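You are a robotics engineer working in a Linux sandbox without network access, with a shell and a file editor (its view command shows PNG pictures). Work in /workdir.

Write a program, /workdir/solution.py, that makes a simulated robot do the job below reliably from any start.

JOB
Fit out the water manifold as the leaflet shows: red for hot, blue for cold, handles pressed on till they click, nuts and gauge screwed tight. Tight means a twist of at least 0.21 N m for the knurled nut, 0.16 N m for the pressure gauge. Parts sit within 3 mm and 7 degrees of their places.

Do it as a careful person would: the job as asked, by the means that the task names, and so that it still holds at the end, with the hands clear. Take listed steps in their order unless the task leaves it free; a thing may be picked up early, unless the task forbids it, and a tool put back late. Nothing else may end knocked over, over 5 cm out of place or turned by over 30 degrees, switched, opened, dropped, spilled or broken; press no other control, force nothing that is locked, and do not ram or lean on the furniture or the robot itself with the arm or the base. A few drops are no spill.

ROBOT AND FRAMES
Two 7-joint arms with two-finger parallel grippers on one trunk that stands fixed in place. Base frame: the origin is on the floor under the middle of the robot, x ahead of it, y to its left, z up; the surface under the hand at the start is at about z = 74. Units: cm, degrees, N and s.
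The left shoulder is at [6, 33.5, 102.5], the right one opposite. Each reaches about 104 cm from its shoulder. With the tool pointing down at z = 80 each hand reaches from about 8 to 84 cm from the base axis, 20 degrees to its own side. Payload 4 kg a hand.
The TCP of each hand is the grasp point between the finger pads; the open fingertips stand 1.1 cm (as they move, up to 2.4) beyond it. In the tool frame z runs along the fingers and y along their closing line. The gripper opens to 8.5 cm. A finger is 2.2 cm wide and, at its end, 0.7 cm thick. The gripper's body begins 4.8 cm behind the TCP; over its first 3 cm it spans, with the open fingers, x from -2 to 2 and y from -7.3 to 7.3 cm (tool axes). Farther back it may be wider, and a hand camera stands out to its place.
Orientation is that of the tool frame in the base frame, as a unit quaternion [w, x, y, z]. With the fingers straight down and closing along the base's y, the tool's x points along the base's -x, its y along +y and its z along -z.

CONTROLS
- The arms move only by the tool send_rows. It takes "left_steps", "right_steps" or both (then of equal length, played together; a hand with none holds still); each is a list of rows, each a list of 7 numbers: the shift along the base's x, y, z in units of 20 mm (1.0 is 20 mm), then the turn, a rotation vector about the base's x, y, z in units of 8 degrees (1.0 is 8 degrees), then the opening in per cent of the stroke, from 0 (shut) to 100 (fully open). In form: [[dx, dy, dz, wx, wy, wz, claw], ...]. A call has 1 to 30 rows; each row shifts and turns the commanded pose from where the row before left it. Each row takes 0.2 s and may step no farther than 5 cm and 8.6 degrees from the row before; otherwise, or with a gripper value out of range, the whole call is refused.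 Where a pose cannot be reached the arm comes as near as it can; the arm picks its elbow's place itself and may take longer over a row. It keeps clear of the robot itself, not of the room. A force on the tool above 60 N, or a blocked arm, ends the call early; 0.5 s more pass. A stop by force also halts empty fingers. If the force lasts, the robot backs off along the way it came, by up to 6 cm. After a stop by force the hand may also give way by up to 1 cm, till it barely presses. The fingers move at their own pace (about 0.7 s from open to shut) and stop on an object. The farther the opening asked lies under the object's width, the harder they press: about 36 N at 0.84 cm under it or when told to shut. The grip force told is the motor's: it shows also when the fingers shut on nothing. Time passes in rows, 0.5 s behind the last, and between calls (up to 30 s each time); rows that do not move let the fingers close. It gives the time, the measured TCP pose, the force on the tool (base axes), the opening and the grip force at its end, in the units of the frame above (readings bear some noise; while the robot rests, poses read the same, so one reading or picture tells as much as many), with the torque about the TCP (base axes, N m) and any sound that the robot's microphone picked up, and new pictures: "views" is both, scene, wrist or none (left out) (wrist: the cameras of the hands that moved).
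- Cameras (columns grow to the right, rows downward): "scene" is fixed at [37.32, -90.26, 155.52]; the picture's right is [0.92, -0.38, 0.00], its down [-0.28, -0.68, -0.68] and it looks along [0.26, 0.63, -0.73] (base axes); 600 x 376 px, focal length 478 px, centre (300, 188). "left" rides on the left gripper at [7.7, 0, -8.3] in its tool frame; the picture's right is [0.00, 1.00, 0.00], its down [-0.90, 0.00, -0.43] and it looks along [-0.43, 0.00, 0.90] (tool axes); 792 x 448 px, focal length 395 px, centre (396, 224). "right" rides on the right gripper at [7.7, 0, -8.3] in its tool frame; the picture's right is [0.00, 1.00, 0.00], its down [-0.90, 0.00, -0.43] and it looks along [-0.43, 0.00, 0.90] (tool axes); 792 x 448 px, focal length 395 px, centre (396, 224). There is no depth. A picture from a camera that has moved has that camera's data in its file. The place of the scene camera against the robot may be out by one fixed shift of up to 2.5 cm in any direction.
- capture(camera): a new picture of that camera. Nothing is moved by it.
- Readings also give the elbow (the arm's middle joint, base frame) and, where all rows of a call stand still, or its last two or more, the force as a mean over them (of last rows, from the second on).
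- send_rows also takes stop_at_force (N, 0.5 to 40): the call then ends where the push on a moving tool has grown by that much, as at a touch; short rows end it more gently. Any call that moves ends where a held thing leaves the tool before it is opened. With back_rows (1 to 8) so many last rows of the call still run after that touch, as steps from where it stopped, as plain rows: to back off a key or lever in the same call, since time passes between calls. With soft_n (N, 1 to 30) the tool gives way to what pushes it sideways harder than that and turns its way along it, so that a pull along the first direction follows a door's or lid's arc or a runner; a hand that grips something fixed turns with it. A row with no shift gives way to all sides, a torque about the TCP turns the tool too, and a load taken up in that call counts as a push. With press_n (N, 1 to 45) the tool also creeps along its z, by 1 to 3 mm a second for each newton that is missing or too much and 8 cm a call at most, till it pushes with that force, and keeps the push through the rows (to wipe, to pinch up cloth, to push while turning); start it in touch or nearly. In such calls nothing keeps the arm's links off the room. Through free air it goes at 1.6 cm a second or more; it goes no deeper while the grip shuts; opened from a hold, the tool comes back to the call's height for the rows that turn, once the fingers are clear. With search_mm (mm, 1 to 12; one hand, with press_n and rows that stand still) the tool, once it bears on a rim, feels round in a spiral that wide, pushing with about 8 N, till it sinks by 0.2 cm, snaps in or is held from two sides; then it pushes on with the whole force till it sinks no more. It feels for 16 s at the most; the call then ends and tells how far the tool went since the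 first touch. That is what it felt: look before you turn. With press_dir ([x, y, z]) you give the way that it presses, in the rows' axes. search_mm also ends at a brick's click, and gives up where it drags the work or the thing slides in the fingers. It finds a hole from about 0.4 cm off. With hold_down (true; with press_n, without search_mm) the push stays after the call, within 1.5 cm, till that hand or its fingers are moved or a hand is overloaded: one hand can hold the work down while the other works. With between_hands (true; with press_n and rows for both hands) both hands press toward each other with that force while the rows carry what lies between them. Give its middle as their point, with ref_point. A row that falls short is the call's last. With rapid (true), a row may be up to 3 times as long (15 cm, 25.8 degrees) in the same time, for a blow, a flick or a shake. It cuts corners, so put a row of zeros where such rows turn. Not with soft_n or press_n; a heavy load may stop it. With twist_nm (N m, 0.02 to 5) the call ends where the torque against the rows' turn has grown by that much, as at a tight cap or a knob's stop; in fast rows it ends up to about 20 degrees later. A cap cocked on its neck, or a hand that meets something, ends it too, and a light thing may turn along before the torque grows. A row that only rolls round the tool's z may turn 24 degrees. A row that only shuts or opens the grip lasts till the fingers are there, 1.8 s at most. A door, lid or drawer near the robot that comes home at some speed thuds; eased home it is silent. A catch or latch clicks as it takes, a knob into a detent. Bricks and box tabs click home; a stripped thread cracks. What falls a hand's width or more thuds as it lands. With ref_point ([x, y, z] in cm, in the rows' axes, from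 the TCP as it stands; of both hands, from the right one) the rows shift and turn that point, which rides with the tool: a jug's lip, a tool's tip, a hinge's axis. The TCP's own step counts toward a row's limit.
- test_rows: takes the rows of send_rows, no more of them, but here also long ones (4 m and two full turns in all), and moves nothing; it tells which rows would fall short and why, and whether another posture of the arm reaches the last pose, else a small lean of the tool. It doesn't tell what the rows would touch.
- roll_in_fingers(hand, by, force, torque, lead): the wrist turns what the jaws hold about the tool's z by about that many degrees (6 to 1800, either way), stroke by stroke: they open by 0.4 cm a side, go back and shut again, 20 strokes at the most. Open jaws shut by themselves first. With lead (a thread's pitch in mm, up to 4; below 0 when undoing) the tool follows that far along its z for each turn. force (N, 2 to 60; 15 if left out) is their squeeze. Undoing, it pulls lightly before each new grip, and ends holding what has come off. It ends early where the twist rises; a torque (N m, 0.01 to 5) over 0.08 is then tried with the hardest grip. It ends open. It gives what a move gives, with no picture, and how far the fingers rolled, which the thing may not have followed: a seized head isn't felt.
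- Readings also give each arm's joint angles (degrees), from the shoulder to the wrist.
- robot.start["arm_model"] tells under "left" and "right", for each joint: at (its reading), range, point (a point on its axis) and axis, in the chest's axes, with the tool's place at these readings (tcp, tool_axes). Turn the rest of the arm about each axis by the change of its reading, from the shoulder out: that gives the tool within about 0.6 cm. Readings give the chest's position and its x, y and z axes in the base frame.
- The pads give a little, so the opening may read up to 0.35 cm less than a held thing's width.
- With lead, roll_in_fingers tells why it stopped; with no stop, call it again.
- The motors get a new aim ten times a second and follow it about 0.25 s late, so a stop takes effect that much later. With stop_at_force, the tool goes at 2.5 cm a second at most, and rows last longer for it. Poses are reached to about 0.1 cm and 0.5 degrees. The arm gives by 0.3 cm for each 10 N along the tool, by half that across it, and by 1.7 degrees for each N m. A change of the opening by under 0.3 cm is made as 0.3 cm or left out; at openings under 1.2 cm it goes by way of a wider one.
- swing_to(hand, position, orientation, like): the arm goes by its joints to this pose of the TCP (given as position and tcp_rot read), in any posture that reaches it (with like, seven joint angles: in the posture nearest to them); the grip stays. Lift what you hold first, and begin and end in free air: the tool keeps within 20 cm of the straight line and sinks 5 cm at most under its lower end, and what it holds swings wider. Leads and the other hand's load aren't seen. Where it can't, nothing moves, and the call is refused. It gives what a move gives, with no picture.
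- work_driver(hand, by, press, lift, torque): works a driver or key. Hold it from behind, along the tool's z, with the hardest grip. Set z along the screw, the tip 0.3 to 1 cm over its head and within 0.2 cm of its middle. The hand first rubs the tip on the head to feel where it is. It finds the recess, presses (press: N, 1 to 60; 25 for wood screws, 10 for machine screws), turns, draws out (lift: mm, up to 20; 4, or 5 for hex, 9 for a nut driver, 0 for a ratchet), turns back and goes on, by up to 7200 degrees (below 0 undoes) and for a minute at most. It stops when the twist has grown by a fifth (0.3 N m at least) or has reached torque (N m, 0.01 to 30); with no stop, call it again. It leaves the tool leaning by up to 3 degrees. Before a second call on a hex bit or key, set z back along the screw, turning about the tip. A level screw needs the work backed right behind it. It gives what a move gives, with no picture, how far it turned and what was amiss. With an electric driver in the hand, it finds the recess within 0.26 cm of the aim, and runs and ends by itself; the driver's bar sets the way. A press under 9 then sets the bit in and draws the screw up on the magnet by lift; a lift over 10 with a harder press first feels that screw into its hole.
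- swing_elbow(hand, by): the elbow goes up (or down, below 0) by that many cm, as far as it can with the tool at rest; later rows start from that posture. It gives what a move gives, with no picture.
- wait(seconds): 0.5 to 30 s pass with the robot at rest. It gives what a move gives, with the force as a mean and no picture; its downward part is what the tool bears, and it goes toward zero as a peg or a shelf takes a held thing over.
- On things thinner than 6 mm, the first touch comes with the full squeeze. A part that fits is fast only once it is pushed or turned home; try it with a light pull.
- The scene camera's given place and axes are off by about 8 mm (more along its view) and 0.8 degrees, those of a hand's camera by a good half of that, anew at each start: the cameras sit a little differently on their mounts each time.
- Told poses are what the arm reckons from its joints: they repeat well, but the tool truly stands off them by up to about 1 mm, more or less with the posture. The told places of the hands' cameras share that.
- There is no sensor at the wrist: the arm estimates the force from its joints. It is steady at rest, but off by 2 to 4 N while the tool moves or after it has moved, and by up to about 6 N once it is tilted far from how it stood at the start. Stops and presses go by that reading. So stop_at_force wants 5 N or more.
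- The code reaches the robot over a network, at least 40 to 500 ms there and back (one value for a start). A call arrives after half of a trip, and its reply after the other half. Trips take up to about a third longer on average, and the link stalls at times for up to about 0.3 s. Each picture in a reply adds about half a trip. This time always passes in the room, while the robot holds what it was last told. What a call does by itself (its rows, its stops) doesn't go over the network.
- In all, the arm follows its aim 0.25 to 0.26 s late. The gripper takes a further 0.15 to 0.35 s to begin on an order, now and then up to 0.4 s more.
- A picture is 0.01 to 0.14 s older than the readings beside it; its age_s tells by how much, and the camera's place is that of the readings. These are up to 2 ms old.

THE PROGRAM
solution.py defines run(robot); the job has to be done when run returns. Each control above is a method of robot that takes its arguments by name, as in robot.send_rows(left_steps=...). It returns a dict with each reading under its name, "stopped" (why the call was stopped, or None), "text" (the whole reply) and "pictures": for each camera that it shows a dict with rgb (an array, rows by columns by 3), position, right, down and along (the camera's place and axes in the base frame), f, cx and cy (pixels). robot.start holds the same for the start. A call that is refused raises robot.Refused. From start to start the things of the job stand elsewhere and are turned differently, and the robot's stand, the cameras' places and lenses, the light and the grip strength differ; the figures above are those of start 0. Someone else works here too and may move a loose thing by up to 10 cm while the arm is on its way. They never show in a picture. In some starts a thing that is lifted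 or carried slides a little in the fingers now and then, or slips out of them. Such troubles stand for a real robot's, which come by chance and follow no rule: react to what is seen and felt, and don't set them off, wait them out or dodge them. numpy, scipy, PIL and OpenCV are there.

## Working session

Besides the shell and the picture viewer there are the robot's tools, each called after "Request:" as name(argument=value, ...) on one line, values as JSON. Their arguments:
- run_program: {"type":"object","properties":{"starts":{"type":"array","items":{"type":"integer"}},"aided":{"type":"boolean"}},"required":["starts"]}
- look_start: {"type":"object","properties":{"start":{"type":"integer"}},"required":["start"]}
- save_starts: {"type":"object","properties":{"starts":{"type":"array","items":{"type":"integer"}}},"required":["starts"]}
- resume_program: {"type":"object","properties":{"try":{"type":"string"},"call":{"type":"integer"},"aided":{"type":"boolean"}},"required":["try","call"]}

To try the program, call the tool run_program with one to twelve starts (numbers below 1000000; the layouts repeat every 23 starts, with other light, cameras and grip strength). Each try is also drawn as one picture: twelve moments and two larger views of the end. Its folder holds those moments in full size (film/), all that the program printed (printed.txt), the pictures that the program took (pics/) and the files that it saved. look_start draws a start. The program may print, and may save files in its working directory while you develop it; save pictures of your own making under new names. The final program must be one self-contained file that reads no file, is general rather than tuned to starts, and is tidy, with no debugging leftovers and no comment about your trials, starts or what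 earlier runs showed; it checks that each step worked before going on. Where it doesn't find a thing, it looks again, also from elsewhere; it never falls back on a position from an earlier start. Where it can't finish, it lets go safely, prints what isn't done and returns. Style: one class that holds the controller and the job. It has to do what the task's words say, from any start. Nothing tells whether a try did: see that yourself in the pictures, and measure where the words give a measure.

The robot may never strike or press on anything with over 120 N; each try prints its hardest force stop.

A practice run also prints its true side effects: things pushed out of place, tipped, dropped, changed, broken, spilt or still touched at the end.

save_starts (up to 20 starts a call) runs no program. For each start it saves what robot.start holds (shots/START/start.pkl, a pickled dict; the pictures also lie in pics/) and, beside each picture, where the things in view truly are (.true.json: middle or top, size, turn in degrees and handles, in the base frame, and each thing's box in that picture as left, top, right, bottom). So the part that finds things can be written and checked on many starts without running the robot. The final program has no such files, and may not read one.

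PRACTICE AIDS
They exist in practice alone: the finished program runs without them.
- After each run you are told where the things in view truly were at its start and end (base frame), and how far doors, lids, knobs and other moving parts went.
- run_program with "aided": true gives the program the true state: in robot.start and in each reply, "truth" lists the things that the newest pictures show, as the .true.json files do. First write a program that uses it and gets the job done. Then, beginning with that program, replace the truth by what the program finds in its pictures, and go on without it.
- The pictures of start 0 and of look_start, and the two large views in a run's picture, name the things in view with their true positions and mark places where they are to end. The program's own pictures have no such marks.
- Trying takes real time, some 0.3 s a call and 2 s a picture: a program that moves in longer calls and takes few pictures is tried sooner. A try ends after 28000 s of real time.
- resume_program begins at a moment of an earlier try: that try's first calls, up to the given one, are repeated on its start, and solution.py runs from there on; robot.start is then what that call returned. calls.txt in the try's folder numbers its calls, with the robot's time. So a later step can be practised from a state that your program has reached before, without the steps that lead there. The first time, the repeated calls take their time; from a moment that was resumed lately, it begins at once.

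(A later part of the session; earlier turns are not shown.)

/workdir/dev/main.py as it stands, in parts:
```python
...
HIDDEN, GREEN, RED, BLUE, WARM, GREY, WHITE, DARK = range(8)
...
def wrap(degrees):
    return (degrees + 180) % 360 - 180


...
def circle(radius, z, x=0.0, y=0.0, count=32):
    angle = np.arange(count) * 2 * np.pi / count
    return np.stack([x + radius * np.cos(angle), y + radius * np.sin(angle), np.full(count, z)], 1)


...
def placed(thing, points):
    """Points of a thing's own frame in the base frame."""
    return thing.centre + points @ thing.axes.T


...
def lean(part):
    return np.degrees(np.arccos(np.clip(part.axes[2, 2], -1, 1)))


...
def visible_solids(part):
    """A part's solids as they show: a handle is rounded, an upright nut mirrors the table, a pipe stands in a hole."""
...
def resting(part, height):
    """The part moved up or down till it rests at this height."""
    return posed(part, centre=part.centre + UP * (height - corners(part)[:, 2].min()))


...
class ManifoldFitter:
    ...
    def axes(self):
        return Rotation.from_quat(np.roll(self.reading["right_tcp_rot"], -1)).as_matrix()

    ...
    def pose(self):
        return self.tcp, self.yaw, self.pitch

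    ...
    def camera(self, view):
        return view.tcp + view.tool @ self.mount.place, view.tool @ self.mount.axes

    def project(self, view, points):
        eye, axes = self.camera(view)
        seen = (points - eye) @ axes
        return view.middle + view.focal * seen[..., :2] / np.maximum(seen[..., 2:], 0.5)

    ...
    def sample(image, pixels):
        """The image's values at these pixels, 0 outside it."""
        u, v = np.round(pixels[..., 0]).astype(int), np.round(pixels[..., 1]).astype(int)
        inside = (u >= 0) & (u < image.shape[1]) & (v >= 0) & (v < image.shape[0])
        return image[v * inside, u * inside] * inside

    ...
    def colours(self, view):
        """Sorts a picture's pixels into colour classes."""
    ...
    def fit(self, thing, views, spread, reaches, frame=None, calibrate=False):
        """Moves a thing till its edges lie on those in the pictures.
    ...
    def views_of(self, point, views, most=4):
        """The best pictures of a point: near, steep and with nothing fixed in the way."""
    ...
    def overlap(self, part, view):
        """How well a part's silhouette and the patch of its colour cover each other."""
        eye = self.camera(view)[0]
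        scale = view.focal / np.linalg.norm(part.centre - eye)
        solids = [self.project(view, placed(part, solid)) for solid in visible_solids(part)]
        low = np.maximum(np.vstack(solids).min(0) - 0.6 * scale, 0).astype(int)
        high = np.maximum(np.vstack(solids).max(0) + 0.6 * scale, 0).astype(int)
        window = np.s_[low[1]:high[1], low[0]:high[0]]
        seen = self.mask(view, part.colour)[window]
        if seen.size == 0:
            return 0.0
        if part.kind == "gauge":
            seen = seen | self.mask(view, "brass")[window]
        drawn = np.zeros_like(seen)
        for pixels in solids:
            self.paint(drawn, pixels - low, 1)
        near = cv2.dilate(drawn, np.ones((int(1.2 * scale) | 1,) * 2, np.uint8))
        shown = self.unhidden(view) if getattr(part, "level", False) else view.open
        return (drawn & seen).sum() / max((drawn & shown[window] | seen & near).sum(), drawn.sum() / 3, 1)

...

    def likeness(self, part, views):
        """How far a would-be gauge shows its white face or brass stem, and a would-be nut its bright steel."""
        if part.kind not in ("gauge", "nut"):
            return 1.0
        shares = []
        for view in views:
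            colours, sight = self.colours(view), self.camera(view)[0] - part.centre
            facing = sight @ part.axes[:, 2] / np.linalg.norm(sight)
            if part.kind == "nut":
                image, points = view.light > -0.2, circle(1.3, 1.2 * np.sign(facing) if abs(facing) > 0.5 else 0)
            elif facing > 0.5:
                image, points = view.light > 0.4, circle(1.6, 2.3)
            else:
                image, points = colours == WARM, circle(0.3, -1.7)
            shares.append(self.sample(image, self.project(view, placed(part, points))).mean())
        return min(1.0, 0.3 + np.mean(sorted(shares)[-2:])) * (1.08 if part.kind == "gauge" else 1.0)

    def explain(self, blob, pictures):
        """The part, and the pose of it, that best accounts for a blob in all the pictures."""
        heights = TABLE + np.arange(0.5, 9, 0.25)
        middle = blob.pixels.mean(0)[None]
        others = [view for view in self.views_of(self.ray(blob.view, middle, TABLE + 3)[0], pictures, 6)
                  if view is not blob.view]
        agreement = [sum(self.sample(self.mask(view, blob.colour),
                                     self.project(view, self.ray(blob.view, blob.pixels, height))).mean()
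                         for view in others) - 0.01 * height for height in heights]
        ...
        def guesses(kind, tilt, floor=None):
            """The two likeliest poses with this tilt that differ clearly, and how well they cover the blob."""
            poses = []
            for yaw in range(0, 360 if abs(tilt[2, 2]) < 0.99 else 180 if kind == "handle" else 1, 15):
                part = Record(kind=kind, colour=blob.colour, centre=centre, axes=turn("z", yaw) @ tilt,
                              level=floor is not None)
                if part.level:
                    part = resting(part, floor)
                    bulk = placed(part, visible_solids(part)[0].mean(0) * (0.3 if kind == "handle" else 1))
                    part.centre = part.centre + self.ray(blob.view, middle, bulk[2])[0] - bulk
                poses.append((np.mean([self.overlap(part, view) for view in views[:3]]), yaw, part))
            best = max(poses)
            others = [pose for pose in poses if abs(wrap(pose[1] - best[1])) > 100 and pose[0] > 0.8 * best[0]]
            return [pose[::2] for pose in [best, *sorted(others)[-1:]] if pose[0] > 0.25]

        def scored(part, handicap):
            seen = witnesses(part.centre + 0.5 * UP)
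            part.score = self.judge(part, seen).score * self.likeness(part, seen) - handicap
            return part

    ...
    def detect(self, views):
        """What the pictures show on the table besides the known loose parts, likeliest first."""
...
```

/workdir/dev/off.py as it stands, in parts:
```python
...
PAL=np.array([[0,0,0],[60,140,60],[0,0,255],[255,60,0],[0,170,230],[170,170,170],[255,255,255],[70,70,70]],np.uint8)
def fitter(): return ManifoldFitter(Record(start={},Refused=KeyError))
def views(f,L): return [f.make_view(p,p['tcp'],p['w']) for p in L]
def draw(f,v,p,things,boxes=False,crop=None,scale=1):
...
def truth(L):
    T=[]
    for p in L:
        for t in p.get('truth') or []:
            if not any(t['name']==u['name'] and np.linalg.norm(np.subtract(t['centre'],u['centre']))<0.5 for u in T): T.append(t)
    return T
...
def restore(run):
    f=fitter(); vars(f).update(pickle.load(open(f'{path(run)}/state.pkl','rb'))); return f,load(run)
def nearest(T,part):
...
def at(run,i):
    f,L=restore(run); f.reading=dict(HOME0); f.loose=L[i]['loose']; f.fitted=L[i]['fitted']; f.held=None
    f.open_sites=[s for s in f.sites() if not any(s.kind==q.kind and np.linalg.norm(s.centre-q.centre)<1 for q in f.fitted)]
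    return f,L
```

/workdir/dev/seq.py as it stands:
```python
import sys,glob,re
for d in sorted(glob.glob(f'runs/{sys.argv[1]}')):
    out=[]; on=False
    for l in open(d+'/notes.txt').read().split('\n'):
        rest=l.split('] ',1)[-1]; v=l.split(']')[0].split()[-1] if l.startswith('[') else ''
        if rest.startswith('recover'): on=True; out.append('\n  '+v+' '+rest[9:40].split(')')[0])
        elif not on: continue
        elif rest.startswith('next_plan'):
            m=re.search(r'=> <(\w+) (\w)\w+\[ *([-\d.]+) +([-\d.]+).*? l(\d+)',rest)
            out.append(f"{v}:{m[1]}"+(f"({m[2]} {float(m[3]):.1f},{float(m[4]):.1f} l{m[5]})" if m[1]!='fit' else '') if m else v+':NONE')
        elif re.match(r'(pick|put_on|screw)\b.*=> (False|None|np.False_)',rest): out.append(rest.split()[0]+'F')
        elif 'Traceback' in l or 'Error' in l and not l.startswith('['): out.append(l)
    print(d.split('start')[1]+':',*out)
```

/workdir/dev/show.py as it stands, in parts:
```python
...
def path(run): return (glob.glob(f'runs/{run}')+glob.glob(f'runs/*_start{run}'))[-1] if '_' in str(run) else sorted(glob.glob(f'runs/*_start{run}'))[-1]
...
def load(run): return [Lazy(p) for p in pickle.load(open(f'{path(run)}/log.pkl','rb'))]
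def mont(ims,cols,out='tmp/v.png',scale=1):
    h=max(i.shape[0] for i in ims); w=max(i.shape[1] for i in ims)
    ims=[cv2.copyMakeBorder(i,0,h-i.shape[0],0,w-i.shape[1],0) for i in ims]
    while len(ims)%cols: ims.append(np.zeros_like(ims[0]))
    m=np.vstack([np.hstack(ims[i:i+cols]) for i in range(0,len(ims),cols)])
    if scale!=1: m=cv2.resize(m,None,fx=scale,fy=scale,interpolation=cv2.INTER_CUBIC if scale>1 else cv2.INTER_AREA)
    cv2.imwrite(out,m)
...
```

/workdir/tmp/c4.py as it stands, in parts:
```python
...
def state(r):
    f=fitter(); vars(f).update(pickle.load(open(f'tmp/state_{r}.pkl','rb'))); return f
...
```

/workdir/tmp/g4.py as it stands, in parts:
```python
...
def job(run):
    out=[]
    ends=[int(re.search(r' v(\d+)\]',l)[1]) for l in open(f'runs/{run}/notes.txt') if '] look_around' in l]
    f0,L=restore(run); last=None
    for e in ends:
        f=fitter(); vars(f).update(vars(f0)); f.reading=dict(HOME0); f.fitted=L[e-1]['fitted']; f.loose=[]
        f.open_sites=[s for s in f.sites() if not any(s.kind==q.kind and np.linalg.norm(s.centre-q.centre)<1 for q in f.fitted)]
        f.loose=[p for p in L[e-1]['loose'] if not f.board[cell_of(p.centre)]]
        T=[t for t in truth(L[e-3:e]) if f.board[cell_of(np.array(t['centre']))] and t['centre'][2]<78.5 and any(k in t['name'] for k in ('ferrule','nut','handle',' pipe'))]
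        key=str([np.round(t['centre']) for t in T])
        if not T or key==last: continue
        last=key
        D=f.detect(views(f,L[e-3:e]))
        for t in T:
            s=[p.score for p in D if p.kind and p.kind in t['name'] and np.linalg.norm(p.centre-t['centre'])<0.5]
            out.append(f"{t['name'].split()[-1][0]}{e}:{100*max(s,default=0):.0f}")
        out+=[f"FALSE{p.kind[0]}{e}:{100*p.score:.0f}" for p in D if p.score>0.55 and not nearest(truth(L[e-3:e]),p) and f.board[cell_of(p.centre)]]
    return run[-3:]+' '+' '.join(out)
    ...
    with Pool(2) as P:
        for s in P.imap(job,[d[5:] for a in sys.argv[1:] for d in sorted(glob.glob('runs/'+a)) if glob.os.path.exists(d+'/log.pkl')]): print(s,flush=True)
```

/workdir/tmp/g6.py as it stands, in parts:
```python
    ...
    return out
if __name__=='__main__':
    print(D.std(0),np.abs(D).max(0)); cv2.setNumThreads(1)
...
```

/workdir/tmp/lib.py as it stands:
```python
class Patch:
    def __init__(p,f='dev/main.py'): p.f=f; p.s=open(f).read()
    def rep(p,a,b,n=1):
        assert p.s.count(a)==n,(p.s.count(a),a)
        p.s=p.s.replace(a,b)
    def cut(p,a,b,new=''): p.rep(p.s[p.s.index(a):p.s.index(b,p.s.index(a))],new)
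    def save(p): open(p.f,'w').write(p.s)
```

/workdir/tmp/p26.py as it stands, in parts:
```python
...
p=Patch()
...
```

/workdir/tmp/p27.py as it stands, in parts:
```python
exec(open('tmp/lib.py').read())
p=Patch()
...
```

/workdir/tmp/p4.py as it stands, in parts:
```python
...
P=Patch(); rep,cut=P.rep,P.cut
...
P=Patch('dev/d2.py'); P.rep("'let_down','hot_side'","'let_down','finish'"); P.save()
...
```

Request:
run_program(starts=[335,336,337,338], aided=true)

```text
start 335: the program ran to its end; ended at 1959 s after 792 calls; force stops 0; side effects: none; picture: runs/029_start335/film.png
truly, at the start (base frame, cm): red pipe middle [50.5, 8.7, 78.1], turned -90.0 degrees; ferrule middle [49.6, -13.8, 74.5], turned 163.0 degrees; red pipe middle [60.5, 8.7, 78.1], turned -90.0 degrees; ferrule middle [72.6, -36.6, 74.5], turned -156.0 degrees; blue pipe middle [65.5, 8.7, 78.1], turned -90.0 degrees; ferrule middle [81.8, -43.0, 74.5], turned -63.0 degrees; blue pipe middle [55.5, 8.7, 78.1], turned -90.0 degrees; ferrule middle [75.9, -28.1, 74.5], turned -7.0 degrees; knurled nut middle [43.8, 10.1, 75.2], turned 31.0 degrees; red valve handle middle [47.5, -37.0, 74.8], turned 79.0 degrees; knurled nut middle [48.3, -4.7, 75.2], turned 141.0 degrees; red valve handle middle [71.3, -42.3, 74.8], turned 59.0 degrees; knurled nut middle [75.0, -1.3, 75.2], turned -31.0 degrees; blue valve handle middle [47.6, -22.1, 74.8], turned 37.0 degrees; knurled nut middle [76.2, 7.0, 75.2], turned 177.0 degrees; blue valve handle middle [58.7, -37.0, 74.8], turned 176.0 degrees
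truly, at the end (base frame, cm): red pipe middle [57.5, -7.7, 82.2], turned -86.0 degrees; ferrule middle [57.6, -29.4, 81.0], turned -63.0 degrees; red pipe middle [57.5, -14.3, 82.2], turned -89.0 degrees; ferrule middle [57.5, -22.7, 81.0], turned -164.0 degrees; blue pipe middle [57.5, -29.3, 82.2], turned -120.0 degrees; blue pipe middle [57.5, -22.7, 82.2], turned -90.0 degrees; knurled nut middle [61.9, -10.9, 77.7], turned -67.0 degrees; red valve handle middle [63.3, -7.7, 81.3], turned -90.0 degrees; knurled nut middle [57.5, -7.7, 80.7], turned 149.0 degrees; red valve handle middle [63.3, -14.3, 81.3], turned -90.0 degrees; knurled nut middle [57.5, -14.3, 81.2], turned -30.0 degrees; blue valve handle middle [63.3, -22.7, 81.3], turned -90.0 degrees; knurled nut middle [57.5, -22.7, 80.7], turned -147.0 degrees; blue valve handle middle [63.3, -29.3, 81.3], turned -90.0 degrees; pressure gauge middle [68.0, -18.5, 82.1], turned -179.0 degrees; locking pin middle [49.5, 33.4, 76.7], turned -90.0 degrees
Not done: the plain nut at [ 57.5 -29.3  81.2]

start 336: the program ran to its end; ended at 1720 s after 728 calls; force stops 0; side effects: none; picture: runs/029_start336/film.png
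truly, at the start (base frame, cm): red pipe middle [50.5, 3.7, 78.1], turned -90.0 degrees; ferrule middle [58.6, -41.0, 74.5], turned -17.0 degrees; red pipe middle [60.5, 3.7, 78.1], turned -90.0 degrees; ferrule middle [54.3, -54.8, 74.5], turned -40.0 degrees; blue pipe middle [65.5, 3.7, 78.1], turned -90.0 degrees; ferrule middle [50.6, -50.2, 74.5], turned -150.0 degrees; blue pipe middle [55.5, 3.7, 78.1], turned -90.0 degrees; ferrule middle [47.4, -21.3, 74.5], turned 44.0 degrees; knurled nut middle [50.8, -28.9, 75.2], turned 7.0 degrees; red valve handle middle [72.9, -47.6, 74.8], turned 150.0 degrees; knurled nut middle [53.8, -3.0, 75.2], turned -22.0 degrees; red valve handle middle [52.2, -44.6, 74.8], turned -146.0 degrees; knurled nut middle [46.1, -2.6, 75.2], turned 69.0 degrees; blue valve handle middle [37.5, -46.2, 74.8], turned -27.0 degrees; knurled nut middle [43.9, 5.0, 75.2], turned -152.0 degrees; blue valve handle middle [88.0, -48.7, 74.8], turned -121.0 degrees
truly, at the end (base frame, cm): red pipe middle [57.5, -19.3, 82.2], turned -89.0 degrees; red pipe middle [57.6, -12.7, 82.2], turned -91.0 degrees; blue pipe middle [57.5, -34.3, 82.2], turned -90.0 degrees; blue pipe middle [57.5, -27.7, 82.2], turned -92.0 degrees; ferrule middle [57.5, -19.2, 81.0], turned -59.0 degrees; knurled nut middle [57.5, -27.7, 80.7], turned -123.0 degrees; red valve handle middle [63.3, -19.3, 81.3], turned -90.0 degrees; knurled nut middle [57.5, -19.3, 81.2], turned -53.0 degrees; red valve handle middle [63.3, -12.7, 81.3], turned -90.0 degrees; knurled nut middle [57.5, -34.3, 81.2], turned -99.0 degrees; blue valve handle middle [63.3, -27.7, 81.3], turned -90.0 degrees; knurled nut middle [57.5, -12.7, 80.7], turned -124.0 degrees; blue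 valve handle middle [63.3, -34.3, 81.3], turned 90.0 degrees; pressure gauge middle [68.0, -23.5, 82.1], turned 119.0 degrees; leg socket middle [50.5, 65.8, 75.8], turned -90.0 degrees; leg socket middle [50.5, 74.6, 75.8], turned -90.0 degrees

start 337: the program ran to its end; ended at 2110 s after 909 calls; force stops 0; side effects: none; picture: runs/029_start337/film.png
truly, at the start (base frame, cm): red pipe middle [50.5, 8.7, 78.1], turned -90.0 degrees; ferrule middle [76.7, -43.7, 74.5], turned -132.0 degrees; red pipe middle [60.5, 8.7, 78.1], turned -90.0 degrees; ferrule middle [49.3, -22.3, 74.5], turned -115.0 degrees; blue pipe middle [65.5, 8.7, 78.1], turned -90.0 degrees; ferrule middle [41.2, -33.1, 74.5], turned -105.0 degrees; blue pipe middle [55.5, 8.7, 78.1], turned -90.0 degrees; ferrule middle [58.6, -41.6, 74.5], turned -35.0 degrees; knurled nut middle [80.3, 10.7, 75.2], turned -170.0 degrees; red valve handle middle [43.9, -40.5, 74.8], turned -109.0 degrees; knurled nut middle [75.4, 1.7, 75.2], turned -93.0 degrees; red valve handle middle [75.4, -28.5, 74.8], turned 93.0 degrees; knurled nut middle [53.6, 1.8, 75.2], turned -96.0 degrees; blue valve handle middle [47.0, -48.8, 74.8], turned 96.0 degrees; knurled nut middle [64.5, 14.1, 75.2], turned 172.0 degrees; blue valve handle middle [64.1, -46.1, 74.8], turned 84.0 degrees
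truly, at the end (base frame, cm): red pipe middle [57.5, -7.7, 82.2], turned -108.0 degrees; ferrule middle [57.6, -14.3, 81.0], turned -131.0 degrees; red pipe middle [57.5, -14.3, 82.2], turned -89.0 degrees; ferrule middle [57.5, -7.7, 81.0], turned 172.0 degrees; blue pipe middle [57.5, -29.3, 82.2], turned -120.0 degrees; ferrule middle [57.6, -22.7, 81.0], turned -62.0 degrees; blue pipe middle [57.5, -22.7, 82.2], turned -90.0 degrees; knurled nut middle [57.5, -14.3, 80.7], turned -140.0 degrees; knurled nut middle [62.8, -25.7, 77.3], turned -92.0 degrees; red valve handle middle [63.3, -14.3, 81.3], turned -90.0 degrees; knurled nut middle [63.2, -18.0, 77.4], turned 119.0 degrees; knurled nut middle [57.5, -7.7, 80.7], turned 71.0 degrees; locking pin middle [49.5, 33.4, 76.7], turned -90.0 degrees; locking pin middle [49.5, 28.8, 76.7], turned -90.0 degrees; cabinet floor middle [61.9, 51.0, 74.9], turned -90.0 degrees
Not done: the brass ferrule at [ 57.5 -29.3  81. ]
Not done: the plain nut at [ 57.5 -22.7  81.2]
Not done: the plain nut at [ 57.5 -29.3  81.2]

start 338: the program ran to its end; ended at 1479 s after 727 calls; force stops 0; side effects: none; picture: runs/029_start338/film.png
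truly, at the start (base frame, cm): red pipe middle [50.5, 3.7, 78.1], turned -90.0 degrees; ferrule middle [76.3, -35.7, 74.5], turned 67.0 degrees; red pipe middle [60.5, 3.7, 78.1], turned -90.0 degrees; ferrule middle [41.3, -21.7, 74.5], turned -18.0 degrees; blue pipe middle [65.5, 3.7, 78.1], turned -90.0 degrees; ferrule middle [40.6, -31.7, 74.5], turned -162.0 degrees; blue pipe middle [55.5, 3.7, 78.1], turned -90.0 degrees; ferrule middle [36.6, -36.3, 74.5], turned -131.0 degrees; knurled nut middle [75.1, -15.7, 75.2], turned -3.0 degrees; red valve handle middle [54.1, -40.3, 74.8], turned -159.0 degrees; knurled nut middle [48.6, -24.5, 75.2], turned -134.0 degrees; red valve handle middle [75.7, -44.1, 74.8], turned -100.0 degrees; knurled nut middle [85.8, 5.7, 75.2], turned -50.0 degrees; blue valve handle middle [48.2, -31.2, 74.8], turned 160.0 degrees; knurled nut middle [33.1, -3.3, 75.2], turned 51.0 degrees; blue valve handle middle [60.8, -49.3, 74.8], turned 13.0 degrees
truly, at the end (base frame, cm): red pipe middle [57.5, -19.3, 82.2], turned -90.0 degrees; ferrule middle [57.6, -27.7, 81.0], turned 12.0 degrees; red pipe middle [57.5, -12.7, 82.2], turned -90.0 degrees; blue pipe middle [57.5, -34.3, 82.2], turned 18.0 degrees; blue pipe middle [57.6, -27.7, 82.2], turned -89.0 degrees; knurled nut middle [57.5, -19.3, 81.2], turned -1.0 degrees; red valve handle middle [63.3, -19.3, 81.3], turned -90.0 degrees; knurled nut middle [57.5, -34.3, 81.2], turned 64.0 degrees; red valve handle middle [63.3, -12.7, 81.3], turned -90.0 degrees; knurled nut middle [57.5, -27.7, 81.2], turned -77.0 degrees; blue valve handle middle [63.3, -34.3, 81.3], turned -90.0 degrees; knurled nut middle [57.5, -12.7, 81.2], turned 82.0 degrees; blue valve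 handle middle [63.3, -27.7, 81.3], turned -90.0 degrees; pressure gauge middle [68.0, -23.5, 82.1], turned -30.0 degrees; leg socket middle [50.5, 74.6, 75.8], turned -90.0 degrees; locking pin middle [49.5, 28.4, 76.7], turned -90.0 degrees
```

```bash
cd /workdir; python dev/seq.py '029_*'
```

```text
335: 
  v42 TESTDROP ferrule v50:fit v52:fit 
  v53 TESTDROP ferrule v63:fit v65:lay(f 58.5,-17.2 l0) v66:fit 
  v67 TESTDROP ferrule v73:stand(f 62.6,-32.3 l0) v74:fit v76:drag(f 64.6,-25.0 l0) v79:free(f 53.2,-25.0 l0) v83:fit 
  v84 TESTDROP ferrule v90:fit v92:fit 
  v93 TESTDROP nut v99:fit v101:fit v103:fit 
  v104 TESTDROP nut v112:lay(n 76.2,7.0 l0) v113:fit v115:drag(n 63.4,-10.9 l90) v118:NONE v158:NONE v176:free(n 61.5,-9.9 l90) pickF v182:NONE v182:NONE v220:NONE v220:NONE
336: 
  v23 there is no place to set it dow v26:stand(h 73.0,-46.7 l103) v27:fit v29:lay(g 75.6,-11.3 l90) v30:stand(g 65.5,-47.2 l90) v31:fit pickF v35:fit v37:fit v39:fit v41:fit v43:fit v45:fit 
  v46 TESTDROP ferrule v52:fit v54:fit 
  v55 TESTDROP ferrule v61:fit v63:fit 
  v64 TESTDROP ferrule v70:fit v72:stand(f 58.8,-4.2 l90) v76:fit 
  v77 TESTDROP ferrule v83:drag(f 59.5,-32.4 l0) v88:free(f 58.2,-32.1 l0) v92:fit v94:fit pickF v98:fit 
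  v99 TESTDROP nut v107:fit v109:fit v111:fit 
  v112 TESTDROP nut v118:free(n 60.2,-23.0 l0) 
  v119 the part slipped out of the fin v128:fit v130:free(n 59.4,-23.6 l0) v134:fit
337: 
  v37 TESTDROP ferrule v47:fit v49:fit 
  v50 TESTDROP ferrule v56:fit v58:free(f 58.2,-25.3 l0) v62:fit 
  v63 TESTDROP ferrule v71:drag(f 59.6,-16.1 l0) v78:free(f 59.0,-16.2 l0) pickF v86:drag(f 59.1,-10.3 l0) v89:free(f 52.9,-10.1 l90) v93:stand(f 45.8,-6.4 l90) v97:fit v99:NONE v117:NONE v135:NONE v135:fit 
  v136 TESTDROP nut v142:fit put_onF v146:fit put_onF v150:fit put_onF v154:fit put_onF v158:fit put_onF v162:fit pickF v166:fit v168:fit 
  v169 TESTDROP nut v177:fit v179:stand(n 50.8,0.9 l180) v183:fit pickF v187:fit pickF v191:fit pickF v195:fit 
  v196 TESTDROP nut v206:NONE v206:NONE v206:NONE v206:NONE v206:NONE v206:NONE v206:NONE v206:NONE v206:NONE
338: 
  v38 TESTDROP pipe v43:fit v45:fit 
  v46 TESTDROP ferrule v52:fit v54:fit 
  v55 TESTDROP ferrule v61:fit v63:drag(f 59.8,-31.8 l0) v68:free(f 57.7,-31.8 l0) pickF v74:free(f 57.7,-31.9 l0) v78:fit 
  v79 TESTDROP ferrule v87:drag(f 59.0,-17.0 l0) v94:free(f 57.7,-17.1 l0) pickF v102:free(f 57.7,-17.1 l0) v106:fit v108:drag(f 63.8,-17.1 l0) v115:drag(f 59.8,-17.5 l0) v122:free(f 57.6,-16.7 l90) pickF v130:free(f 57.6,-16.7 l90) v134:stand(f 45.7,-15.0 l90) v138:fit 
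  v139 TESTDROP ferrule v149:drag(f 62.6,-22.9 l0) v152:free(f 59.6,-22.8 l0) v156:fit v158:fit v160:fit v162:fit v164:lay(n 46.9,-31.7 l90) v165:stand(n 45.8,-32.0 l90) v166:fit
```

```bash
cd /workdir; grep -E " v2[0-6]\]" runs/029_start336/notes.txt | cut -c1-210 | tail -12; echo; grep -E " v1(4[2-9]|6[2-8]|8[3-9]|9[0-5])\]" runs/029_start337/notes.txt | grep -v "look_around\|in_place\|finish\|install"| cut -c1-200 | head -30
```

```text
[131 t319 v22] finish (handle[ 63.33 -27.68  81.3 ] l0) => True | tcp [ 63.31 -27.7   89.84] w 1.66
[131 t319 v22] install (handle[ 63.33 -27.68  81.3 ] l0) => True | tcp [ 63.31 -27.7   89.84] w 1.66
[131 t319 v22] next_plan (handle[ 63.34 -34.28  81.3 ] l0) => <lay handle[ 88.01 -48.72  74.79] l103 s0.79 hold[180. -24.] sk30 -> [ 73.4 -46.8  76.6][140. -24.]> | tcp [ 63.31 -27.7   89.84] w 1.66
[138 t333 v23] pick  => True | tcp [ 87.8  -48.96  76.6 ] w 3.77
[143 t341 v23] put_back (2) RAISED RuntimeError('there is no place to set it down')
[143 t341 v23] set_down (([ 73.4  -46.82  76.63],140.00,-24)) RAISED RuntimeError('there is no place to set it down')
[144 t343 v23] put_back () RAISED RuntimeError('there is no place to set it down')
[144 t343 v23] put_back () RAISED RuntimeError('there is no place to set it down')
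[148 t357 v23] let_down () => None | tcp [ 73.44 -46.79  83.55] w 5.0
[148 t357 v23] recover (there is no place to set it down) => None | tcp [ 73.44 -46.79  83.55] w 5.0
[153 t368 v26] look_around ([ 73.4  -46.68  83.74]) => (nut[ 99.85 -47.52  75.2 ] l0 s0.39,none) | tcp [ 72.02 -42.23  93.53] w 8.47
[153 t368 v26] next_plan (handle[ 63.34 -34.28  81.3 ] l0) => <stand handle[ 72.97 -46.73  74.79] l103 s0.87 hold[231. -54.] sk0 -> [ 62.8 -47.6  76.6][340.  49.]> | tcp [ 72.02 -42.23  93.53] w 8.47

[504 t1060 v142] next_plan (nut[57.51 -7.73 81.2 ] l0) => <fit nut[ 62.51 -39.71  75.2 ] l0 s0.70 hold[180.   0.] sk0 -> [57.5 -7.7 83.3][210.  -0.]> | tcp [ 62.01 -25.98  91.18] w 8.51
[511 t1073 v143] pick  => True | tcp [ 62.34 -39.82  77.29] w 3.07
[518 t1100 v143] press (10) => None | tcp [57.21 -7.31 89.04] w 3.07
[526 t1131 v143] press (10) => None | tcp [56.84 -7.99 84.77] w 3.04
[528 t1133 v143] put_on  => False | tcp [56.83 -8.06 89.73] w 3.04
[533 t1140 v143] set_down  => None | tcp [45.69 -8.02 77.14] w 4.29
[533 t1140 v143] put_back () => None | tcp [45.69 -8.02 77.14] w 4.29
[537 t1151 v146] next_plan (nut[57.51 -7.73 81.2 ] l0) => <fit nut[45.85 -7.89 75.2 ] l0 s0.75 hold[270.   0.] sk0 -> [57.5 -7.7 83.3][210.  -0.]> | tcp [41.63 -5.61 93.54] w 8.51
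[543 t1161 v147] pick  => True | tcp [45.83 -7.81 77.29] w 3.14
[551 t1189 v147] press (10) => None | tcp [57.91 -7.31 88.65] w 3.07
[559 t1216 v147] press (10) => None | tcp [57.64 -8.19 89.17] w 3.07
[561 t1218 v147] put_on  => False | tcp [57.82 -8.1  89.75] w 3.07
[566 t1226 v147] set_down  => None | tcp [45.74 -7.97 77.54] w 4.35
[566 t1226 v147] put_back () => None | tcp [45.74 -7.97 77.54] w 4.35
[664 t1481 v162] next_plan (nut[57.51 -7.73 81.2 ] l0) => <fit nut[45.7  -7.55 75.2 ] l0 s0.76 hold[270.   0.] sk0 -> [57.5 -7.7 83.3][210.  -0.]> | tcp [41.69 -5.15 93.56] w 8.48
[666 t1486 v163] pick  => False | tcp [45.73 -7.55 79.67] w 4.8
[670 t1499 v166] next_plan (nut[57.51 -7.73 81.2 ] l0) => <fit nut[64.55 14.03 75.2 ] l0 s0.87 hold[255. -16.] sk0 -> [57.1 -7.6 83. ][165. -16.]> | tcp [41.51 -5.29 93.57] w 8.48
[677 t1510 v167] pick  => True | tcp [64.39 13.53 77.03] w 3.14
[683 t1531 v167] press (10) => None | tcp [57.17 -7.3  83.5 ] w 3.14
[684 t1532 v167] put_on  => True | tcp [57.19 -7.38 83.49] w 3.14
[729 t1672 v167] screw  => True | tcp [57.55 -7.73 82.9 ] w 3.81
[731 t1674 v168] next_plan (nut[ 57.51 -14.33  81.2 ] l0) => <fit nut[75.37  1.65 75.2 ] l0 s0.86 hold[210. -16.] sk0 -> [ 57.2 -14.6  83. ][225. -16.]> | tcp [57.59 -7.67 89.16] w 3.81
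[833 t1943 v183] next_plan (nut[ 57.51 -22.73  81.2 ] l0) => <fit nut[45.71 -5.61 75.2 ] l0 s0.68 hold[270.   0.] sk0 -> [ 57.5 -22.7  83.3][210.  -0.]> | tcp [41.53 -3.37 93.61] w 8.51
[842 t1957 v184] pick  => False | tcp [45.89 -5.51 77.23] w 4.74
[847 t1970 v187] next_plan (nut[ 57.51 -22.73  81.2 ] l0) => <fit nut[45.72 -5.55 75.2 ] l0 s0.68 hold[240.   0.] sk0 -> [ 57.5 -22.7  83.3][210.   0.]> | tcp [41.39 -3.51 93.54] w 8.51
[856 t1984 v188] pick  => False | tcp [45.86 -5.54 77.36] w 4.8
[861 t1996 v191] next_plan (nut[ 57.51 -22.73  81.2 ] l0) => <fit nut[45.98 -5.47 75.2 ] l0 s0.69 hold[210.   0.] sk0 -> [ 57.5 -22.7  83.3][210.  -0.]> | tcp [41.49 -3.42 93.59] w 8.51
[870 t2012 v192] pick  => False | tcp [45.98 -5.48 77.31] w 4.74
[875 t2024 v195] next_plan (nut[ 57.51 -22.73  81.2 ] l0) => <fit nut[46.1  -5.55 75.2 ] l0 s0.68 hold[300.   0.] sk0 -> [ 57.5 -22.7  83.3][210.  -0.]> | tcp [41.76 -3.25 93.54] w 8.51
```

```bash
cd /workdir; cat > tmp/g3.py <<'EOF'
exec(open('dev/off.py').read())
ims=[]
for run,c,r,idx in (('029_start335',(61.9,-10.9,77.7),5,(110,117,155,156,175,181)),('029_start337',(62.8,-25.7,77.3),5,(204,205,-1,-2,-3,-4)),('029_start337',(63.2,-18.0,77.4),5,(202,203,204,205,-3,-4)),('029_start337',(60,-18.5,78),17,(45,46,115,116,141,145))):
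    f,L=at(run,idx[0]); V=views(f,[L[i] for i in idx]); c=np.array(c)
    for v,i in zip(V,idx): ims.append(draw(f,v,L[i],[p for p in L[i+1 if i>0 else i]['loose']],crop=(c,r,200),scale=2))
mont(ims,6)
EOF
python tmp/g3.py
```

```text
(no output)
```

View /workdir/tmp/v.png

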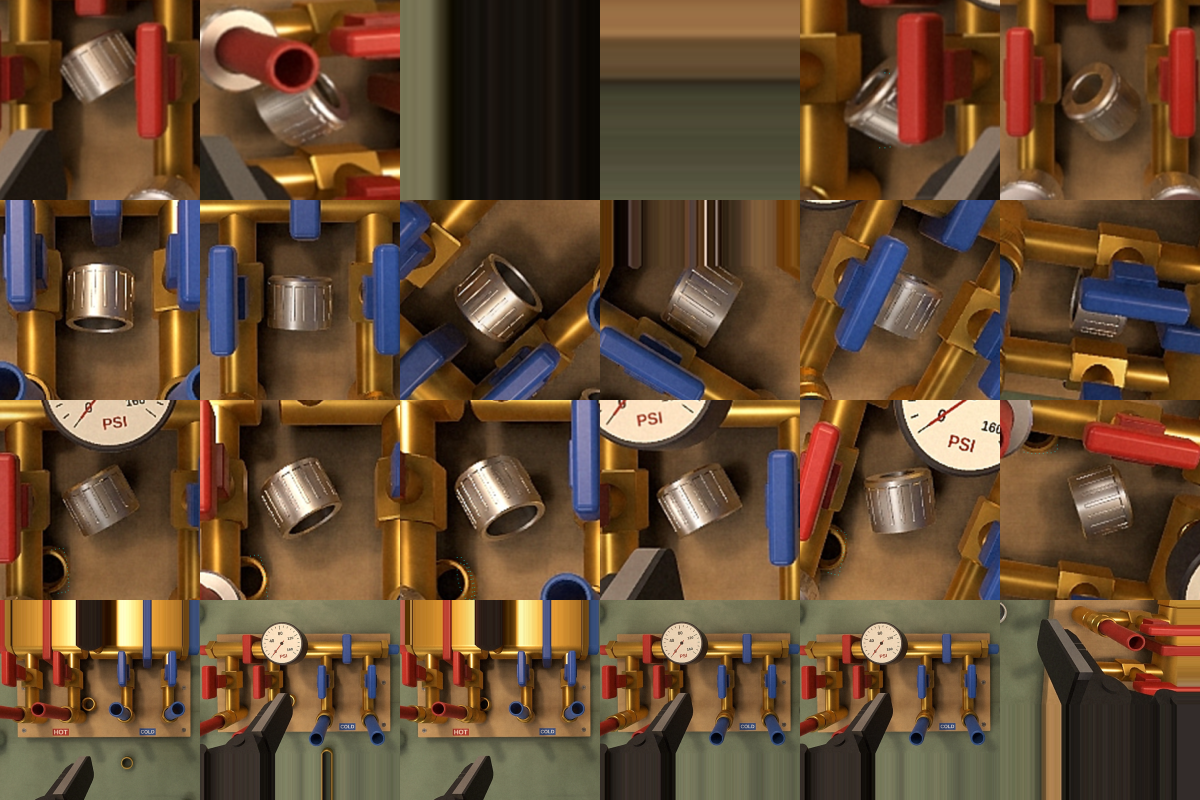

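```bash
cd /workdir; cat > tmp/g3.py <<'EOF'
exec(open('dev/off.py').read())
ims=[]
for run,c,r,idx in (('029_start337',(45.85,-7.89,76),3,(143,144,145,146)),('029_start337',(45.7,-5.6,76),3,(180,181,182,183)),('029_start337',(62.8,-25.7,77.3),3.5,(204,205,-1,-2)),('029_start337',(63.2,-18.0,77.4),3.5,(202,203,204,205)),('029_start335',(61.9,-10.9,77.7),3.5,(110,117,175,181)),('029_start337',(75.37,1.65,76),3,(2,3,4,167))):
    f,L=at(run,idx[0]); V=views(f,[L[i] for i in idx]); c=np.array(c)
    for v,i in zip(V,idx): ims.append(draw(f,v,L[i],[],crop=(c,r,140),scale=2))
    for v,i in zip(V,idx): ims.append(draw(f,v,dict(rgb=(PAL[f.colours(v)][:,:,::-1]).astype(np.uint8)),[],crop=(c,r,140),scale=2))
mont(ims,8)
EOF
python tmp/g3.py
```

```text
(no output)
```

View /workdir/tmp/v.png

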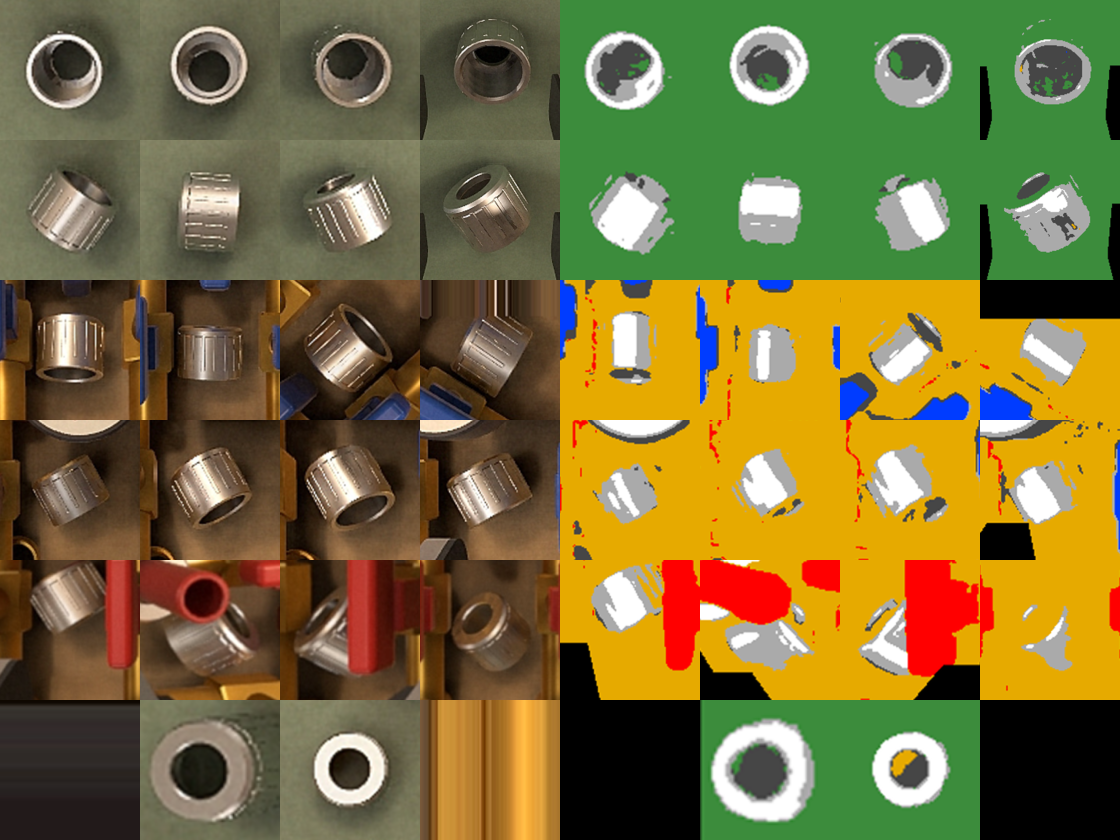

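```bash
cd /workdir; cat > tmp/g7.py <<'EOF'
exec(open('dev/off.py').read())
import re
def cases(pats):
    for d in [d for a in pats for d in sorted(glob.glob('runs/'+a)) if glob.os.path.exists(d+'/log.pkl') and glob.os.path.exists(d+'/state.pkl')]:
        run=d[5:]; N=open(d+'/notes.txt').read().split('\n'); prev=12; seen=set(); L=None
        for a,l in zip(N,N[1:]):
            if '] look_around' not in l: continue
            if L is None: f0,L=restore(run); T0=truth(L[:12])
            s,e=int(re.search(r' v(\d+)\]',a)[1]),int(re.search(r' v(\d+)\]',l)[1]); s=max(s,e-9)
            if e-s<3: continue
            for t in truth(L[s:e]):
                key=tuple(np.round(t['centre']))
                if 'nut' in t['name'] and t['centre'][2]<79 and key not in seen and not any(np.linalg.norm(np.subtract(u['centre'],t['centre']))<0.3 for u in T0):
                    seen.add(key); yield run,s,e,t,f0,L
if __name__=='__main__':
    out=[]; ims=[]
    for run,s,e,t,f0,L in cases(sys.argv[1:]):
        f=fitter(); vars(f).update(vars(f0)); f.fitted=L[e-1]['fitted']; V=views(f,L[s:e]); c=np.array(t['centre']); W=f.views_of(c,V)
        if len(W)<2: continue
        out.append((run,s,e,t,{k:v for k,v in vars(f0).items() if k!='robot'},L[s:e])); i=[k for k in range(len(V)) if V[k] is W[0]][0]
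        im=draw(f,W[0],L[s+i],[],crop=(c,2.6,110),scale=2); cv2.putText(im,f"{len(out)-1} {c[2]}",(2,12),0,0.45,(0,255,255),1); ims.append(im)
    pickle.dump(out,open('tmp/nuts.pkl','wb')); mont(ims,10); print(len(out))
EOF
timeout 500 python tmp/g7.py '019_*' '02*'; ls runs | cut -c1-3 | uniq -c | tr '\n' ' '
```

```text
45
      1 003       1 004       1 005       1 006       1 007       1 008       1 009       4 010      12 012       1 013       1 014       1 015      12 016       1 017      10 018       6 019       1 020       1 021      12 022      11 023       6 024       2 025      12 026       2 027       4 028       4 029 
```

View /workdir/tmp/v.png

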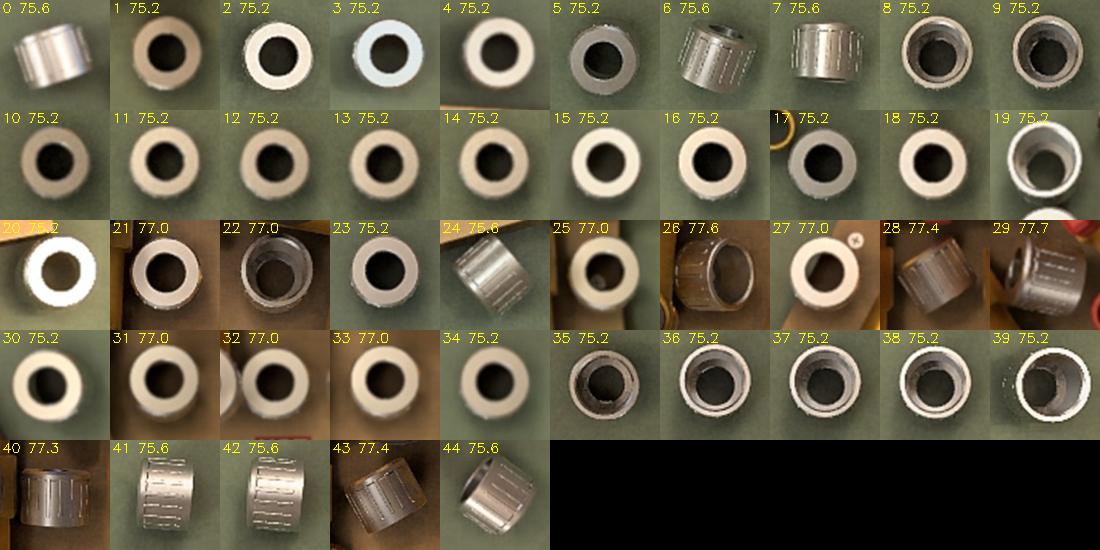

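```bash
cd /workdir; cat > tmp/g8.py <<'EOF'
exec(open('dev/off.py').read())
from multiprocessing import Pool
C=pickle.load(open('tmp/nuts.pkl','rb')); INV={8,9,19,22,35,36,37,38,39}
def job(k):
    run,s,e,t,st,L=C[k]; f=fitter(); vars(f).update(st); f.fitted=L[-1]['fitted']; c=np.array(t['centre'])
    f.open_sites=[]; f.loose=[p for p in L[-1]['loose'] if np.linalg.norm(p.centre-c)>3]; V=views(f,L)
    D=[p for p in f.detect(V) if p.kind and np.linalg.norm(p.centre-c)<2.5]
    want=180 if k in INV else 0 if c[2] in (75.2,77.0) else 90
    W=f.views_of(c,V)[:3]; ims=[draw(f,v,L[[i for i in range(len(V)) if V[i] is v][0]],D[:1],crop=(c,2.6,110),scale=2) for v in W]
    ims+=[ims[0]*0]*(3-len(ims)); cv2.putText(ims[0],f"{k}",(2,12),0,0.45,(0,255,255),1)
    return want,(f"{k}{'b'*int(c[2]>76.5)}:"+(f"{100*D[0].score:.0f}"+('' if D[0].kind=='nut' and abs(lean(D[0])-want)<30 else f"!{D[0].kind[0]}{lean(D[0]):.0f}")+('' if np.linalg.norm(D[0].centre-c)<0.3 else f"e{np.linalg.norm(D[0].centre-c):.1f}") if D else '--')),ims
if __name__=='__main__':
    cv2.setNumThreads(1)
    with Pool(2) as P: O=P.map(job,range(len(C)))
    for w in (0,180,90): print(w,*[s for want,s,_ in O if want==w])
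    mont([im for want,s,ims in O if want==90 for im in ims],9)
EOF
time timeout 500 python tmp/g8.py
```

```text
0 1:73 2:90 3:90 4:80 5:90 10:76 11:82 12:79 13:81 14:80 15:87 16:87 17:84 18:90 20:77 21b:88 23:91 25b:74 27b:89 30:82 31b:79 32b:80 33b:81 34:78
180 8:76!n0 9:71!n0 19:17!g52e2.1 22b:71!n0 35:70 36:74!n0 37:75!n0 38:75!n0 39:79
90 0:75 6:67!n0e0.4 7:73 24:80 26b:53!n0e0.8 28b:70 29b:64e0.4 40b:60 41:69!n0e0.4 42:68!n0e0.4 43b:57!n0e0.4 44:71
real	0m28.052s
user	0m53.360s
sys	0m0.489s
```

```bash
cd /workdir; cat > tmp/g9.py <<'EOF'
exec(open('dev/off.py').read())
C=pickle.load(open('tmp/nuts.pkl','rb')); INV={8,9,19,22,35,36,37,38,39}
R={0:[],180:[],90:[]}
for k,(run,s,e,t,st,L) in enumerate(C):
    f=fitter(); vars(f).update(st); f.fitted=L[-1]['fitted']; c=np.array(t['centre']); V=views(f,L); W=f.views_of(c,V)
    want=180 if k in INV else 0 if c[2] in (75.2,77.0) else 90
    p=resting(Record(kind='nut',colour='plain',centre=c,axes=np.eye(3),level=True),74 if c[2]<76.5 else 75.8)
    f.fit(p,W,(0.5,0.5,1e-3,1e-3,1e-3,10),(0.3,0.2,0.12,0.1)); o=[]
    for v in W:
        f.colours(v); a,b,d=[f.sample(v.tone.mean(2),f.project(v,placed(p,circle(r,1.2)))) for r in (0.55,1.1,1.35)]
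        o.append([np.median(b-a),np.median(d-b),np.median(d-a)])
    R[want].append(f"{k}:"+'/'.join(f"{10*x:.0f}" for x in np.median(o,0)))
for w in R: print(w,*R[w])
EOF
timeout 500 python tmp/g9.py
```

```text
0 1:21/-0/20 2:16/0/16 3:16/-0/16 4:16/-0/16 5:14/0/14 10:21/-0/21 11:21/-0/21 12:21/-0/21 13:21/-0/21 14:22/-0/22 15:17/-0/17 16:22/-0/22 17:21/0/21 18:22/0/22 20:16/-0/16 21:21/-0/21 23:22/0/22 25:17/-0/16 27:15/-0/15 30:16/-0/16 31:20/-0/20 32:14/-0/14 33:19/-0/19 34:21/-0/21
180 8:4/7/13 9:3/6/13 19:3/6/9 22:3/3/7 35:0/4/6 36:1/3/6 37:1/3/8 38:0/3/6 39:2/5/8
90 0:-1/-2/-3 6:-1/-1/-2 7:-1/-2/-3 24:-2/-2/-4 26:-1/-0/0 28:-3/-2/-6 29:-3/-1/-3 40:-2/-2/-5 41:-1/-2/-4 42:-2/-1/-5 43:-2/-2/-5 44:-0/-1/-2
```

```bash
cd /workdir; cp dev/main.py dev/main_029.py; cat > tmp/p28.py <<'EOF'
exec(open('tmp/lib.py').read())
p=Patch()
p.cut('    def likeness(self','    def explain(self','''    def likeness(self, part, views):
        """How far a would-be gauge shows its white face or brass stem, and a would-be nut bright steel round its bore."""
        if part.kind not in ("gauge", "nut"):
            return 1.0
        shares = []
        for view in views:
            colours, sight = self.colours(view), self.camera(view)[0] - part.centre
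            facing = sight @ part.axes[:, 2] / np.linalg.norm(sight)

            def on_ring(image, radius, z):
                return self.sample(image, self.project(view, placed(part, circle(radius, z))))

            if part.kind == "gauge":
                shown = on_ring(view.light, 1.6, 2.3) > 0.4 if facing > 0.5 else on_ring(colours, 0.3, -1.7) == WARM
            elif facing > 0.7:
                shown = on_ring(view.light, 1.1, 1.2) - on_ring(view.light, 0.55, 1.2) > 0.55
            elif facing < -0.7:
                shown = on_ring(view.light, 1.35, -1.2) - on_ring(view.light, 1.05, -1.2) > 0.1
            else:
                shown = on_ring(view.light, 0.8, 0.0) > -0.2
            shares.append(shown.mean())
        return min(1.0, 0.3 + np.mean(sorted(shares)[-2:])) * (1.08 if part.kind == "gauge" else 1.0)

''')
p.save()
EOF
python tmp/p28.py; timeout 500 python tmp/g8.py
```

```text
0 1:73 2:90 3:90 4:80 5:90 10:76 11:82 12:79 13:81 14:80 15:87 16:87 17:84 18:90 20:77 21b:88 23:91 25b:74 27b:89 30:82 31b:79 32b:80 33b:81 34:78
180 8:70 9:72!n0 19:17!g52e2.1 22b:69 35:70 36:69 37:69 38:71 39:79
90 0:75 6:52 7:73 24:80 26b:60!n180e0.8 28b:70 29b:65e0.4 40b:60 41:67 42:52 43b:54 44:71
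```

View /workdir/tmp/v.png

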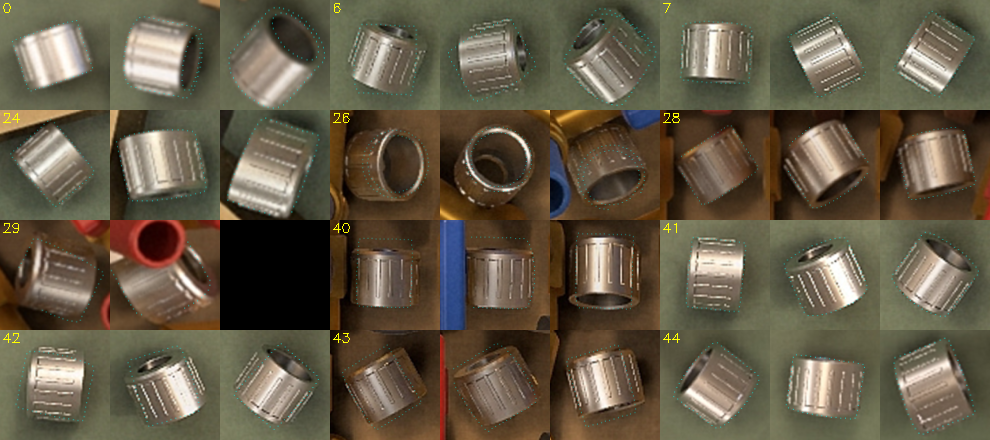

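```bash
cd /workdir; cat > tmp/p29.py <<'EOF'
exec(open('tmp/lib.py').read())
p=Patch()
p.rep('''                shown = on_ring(view.light, 1.1, 1.2) - on_ring(view.light, 0.55, 1.2) > 0.55
''','''                bore, top, rim = (on_ring(view.light, radius, 1.2) for radius in (0.55, 1.1, 1.3))
                shown = (top - bore > 0.55) & (rim - top < 0.15)
''')
p.rep('''            """The two likeliest poses with this tilt that differ clearly, and how well they cover the blob."""''',
'''            """The likeliest poses with this tilt that differ clearly, and how well they cover the blob."""''')
p.cut('''            best = max(poses)
''','''        def scored(''','''            kept, gap = [], 40 if kind == "nut" else 100
            for cover, yaw, part in sorted(poses, reverse=True):
                if cover > max(0.25, 0.8 * max(poses)[0]) and all(abs(wrap(yaw - other[1])) > gap for other in kept):
                    kept.append((cover, yaw, part))
            return [pose[::2] for pose in kept]

''')
p.rep('''        solids = [self.project(view, placed(part, solid)) for solid in visible_solids(part)]
''','''        solids = [placed(part, solid) for solid in visible_solids(part)]
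        if part.kind == "nut":
            solids = [solid[solid[:, 2] > part.centre[2] + 0.5] for solid in solids]
        solids = [self.project(view, solid) for solid in solids]
''')
p.save()
EOF
python tmp/p29.py; timeout 500 python tmp/g8.py
```

```text
0 1:73 2:90 3:90 4:80 5:90 10:76 11:82 12:79 13:81 14:80 15:87 16:87 17:84 18:90 20:77 21b:88 23:91 25b:74 27b:89 30:82 31b:79 32b:80 33b:81 34:78
180 8:70 9:68 19:17!g52e2.1 22b:69 35:70 36:69 37:69 38:71 39:79
90 0:74 6:64 7:76 24:81 26b:60!n180e0.8 28b:74 29b:59e0.4 40b:72 41:69 42:70 43b:73 44:72
```

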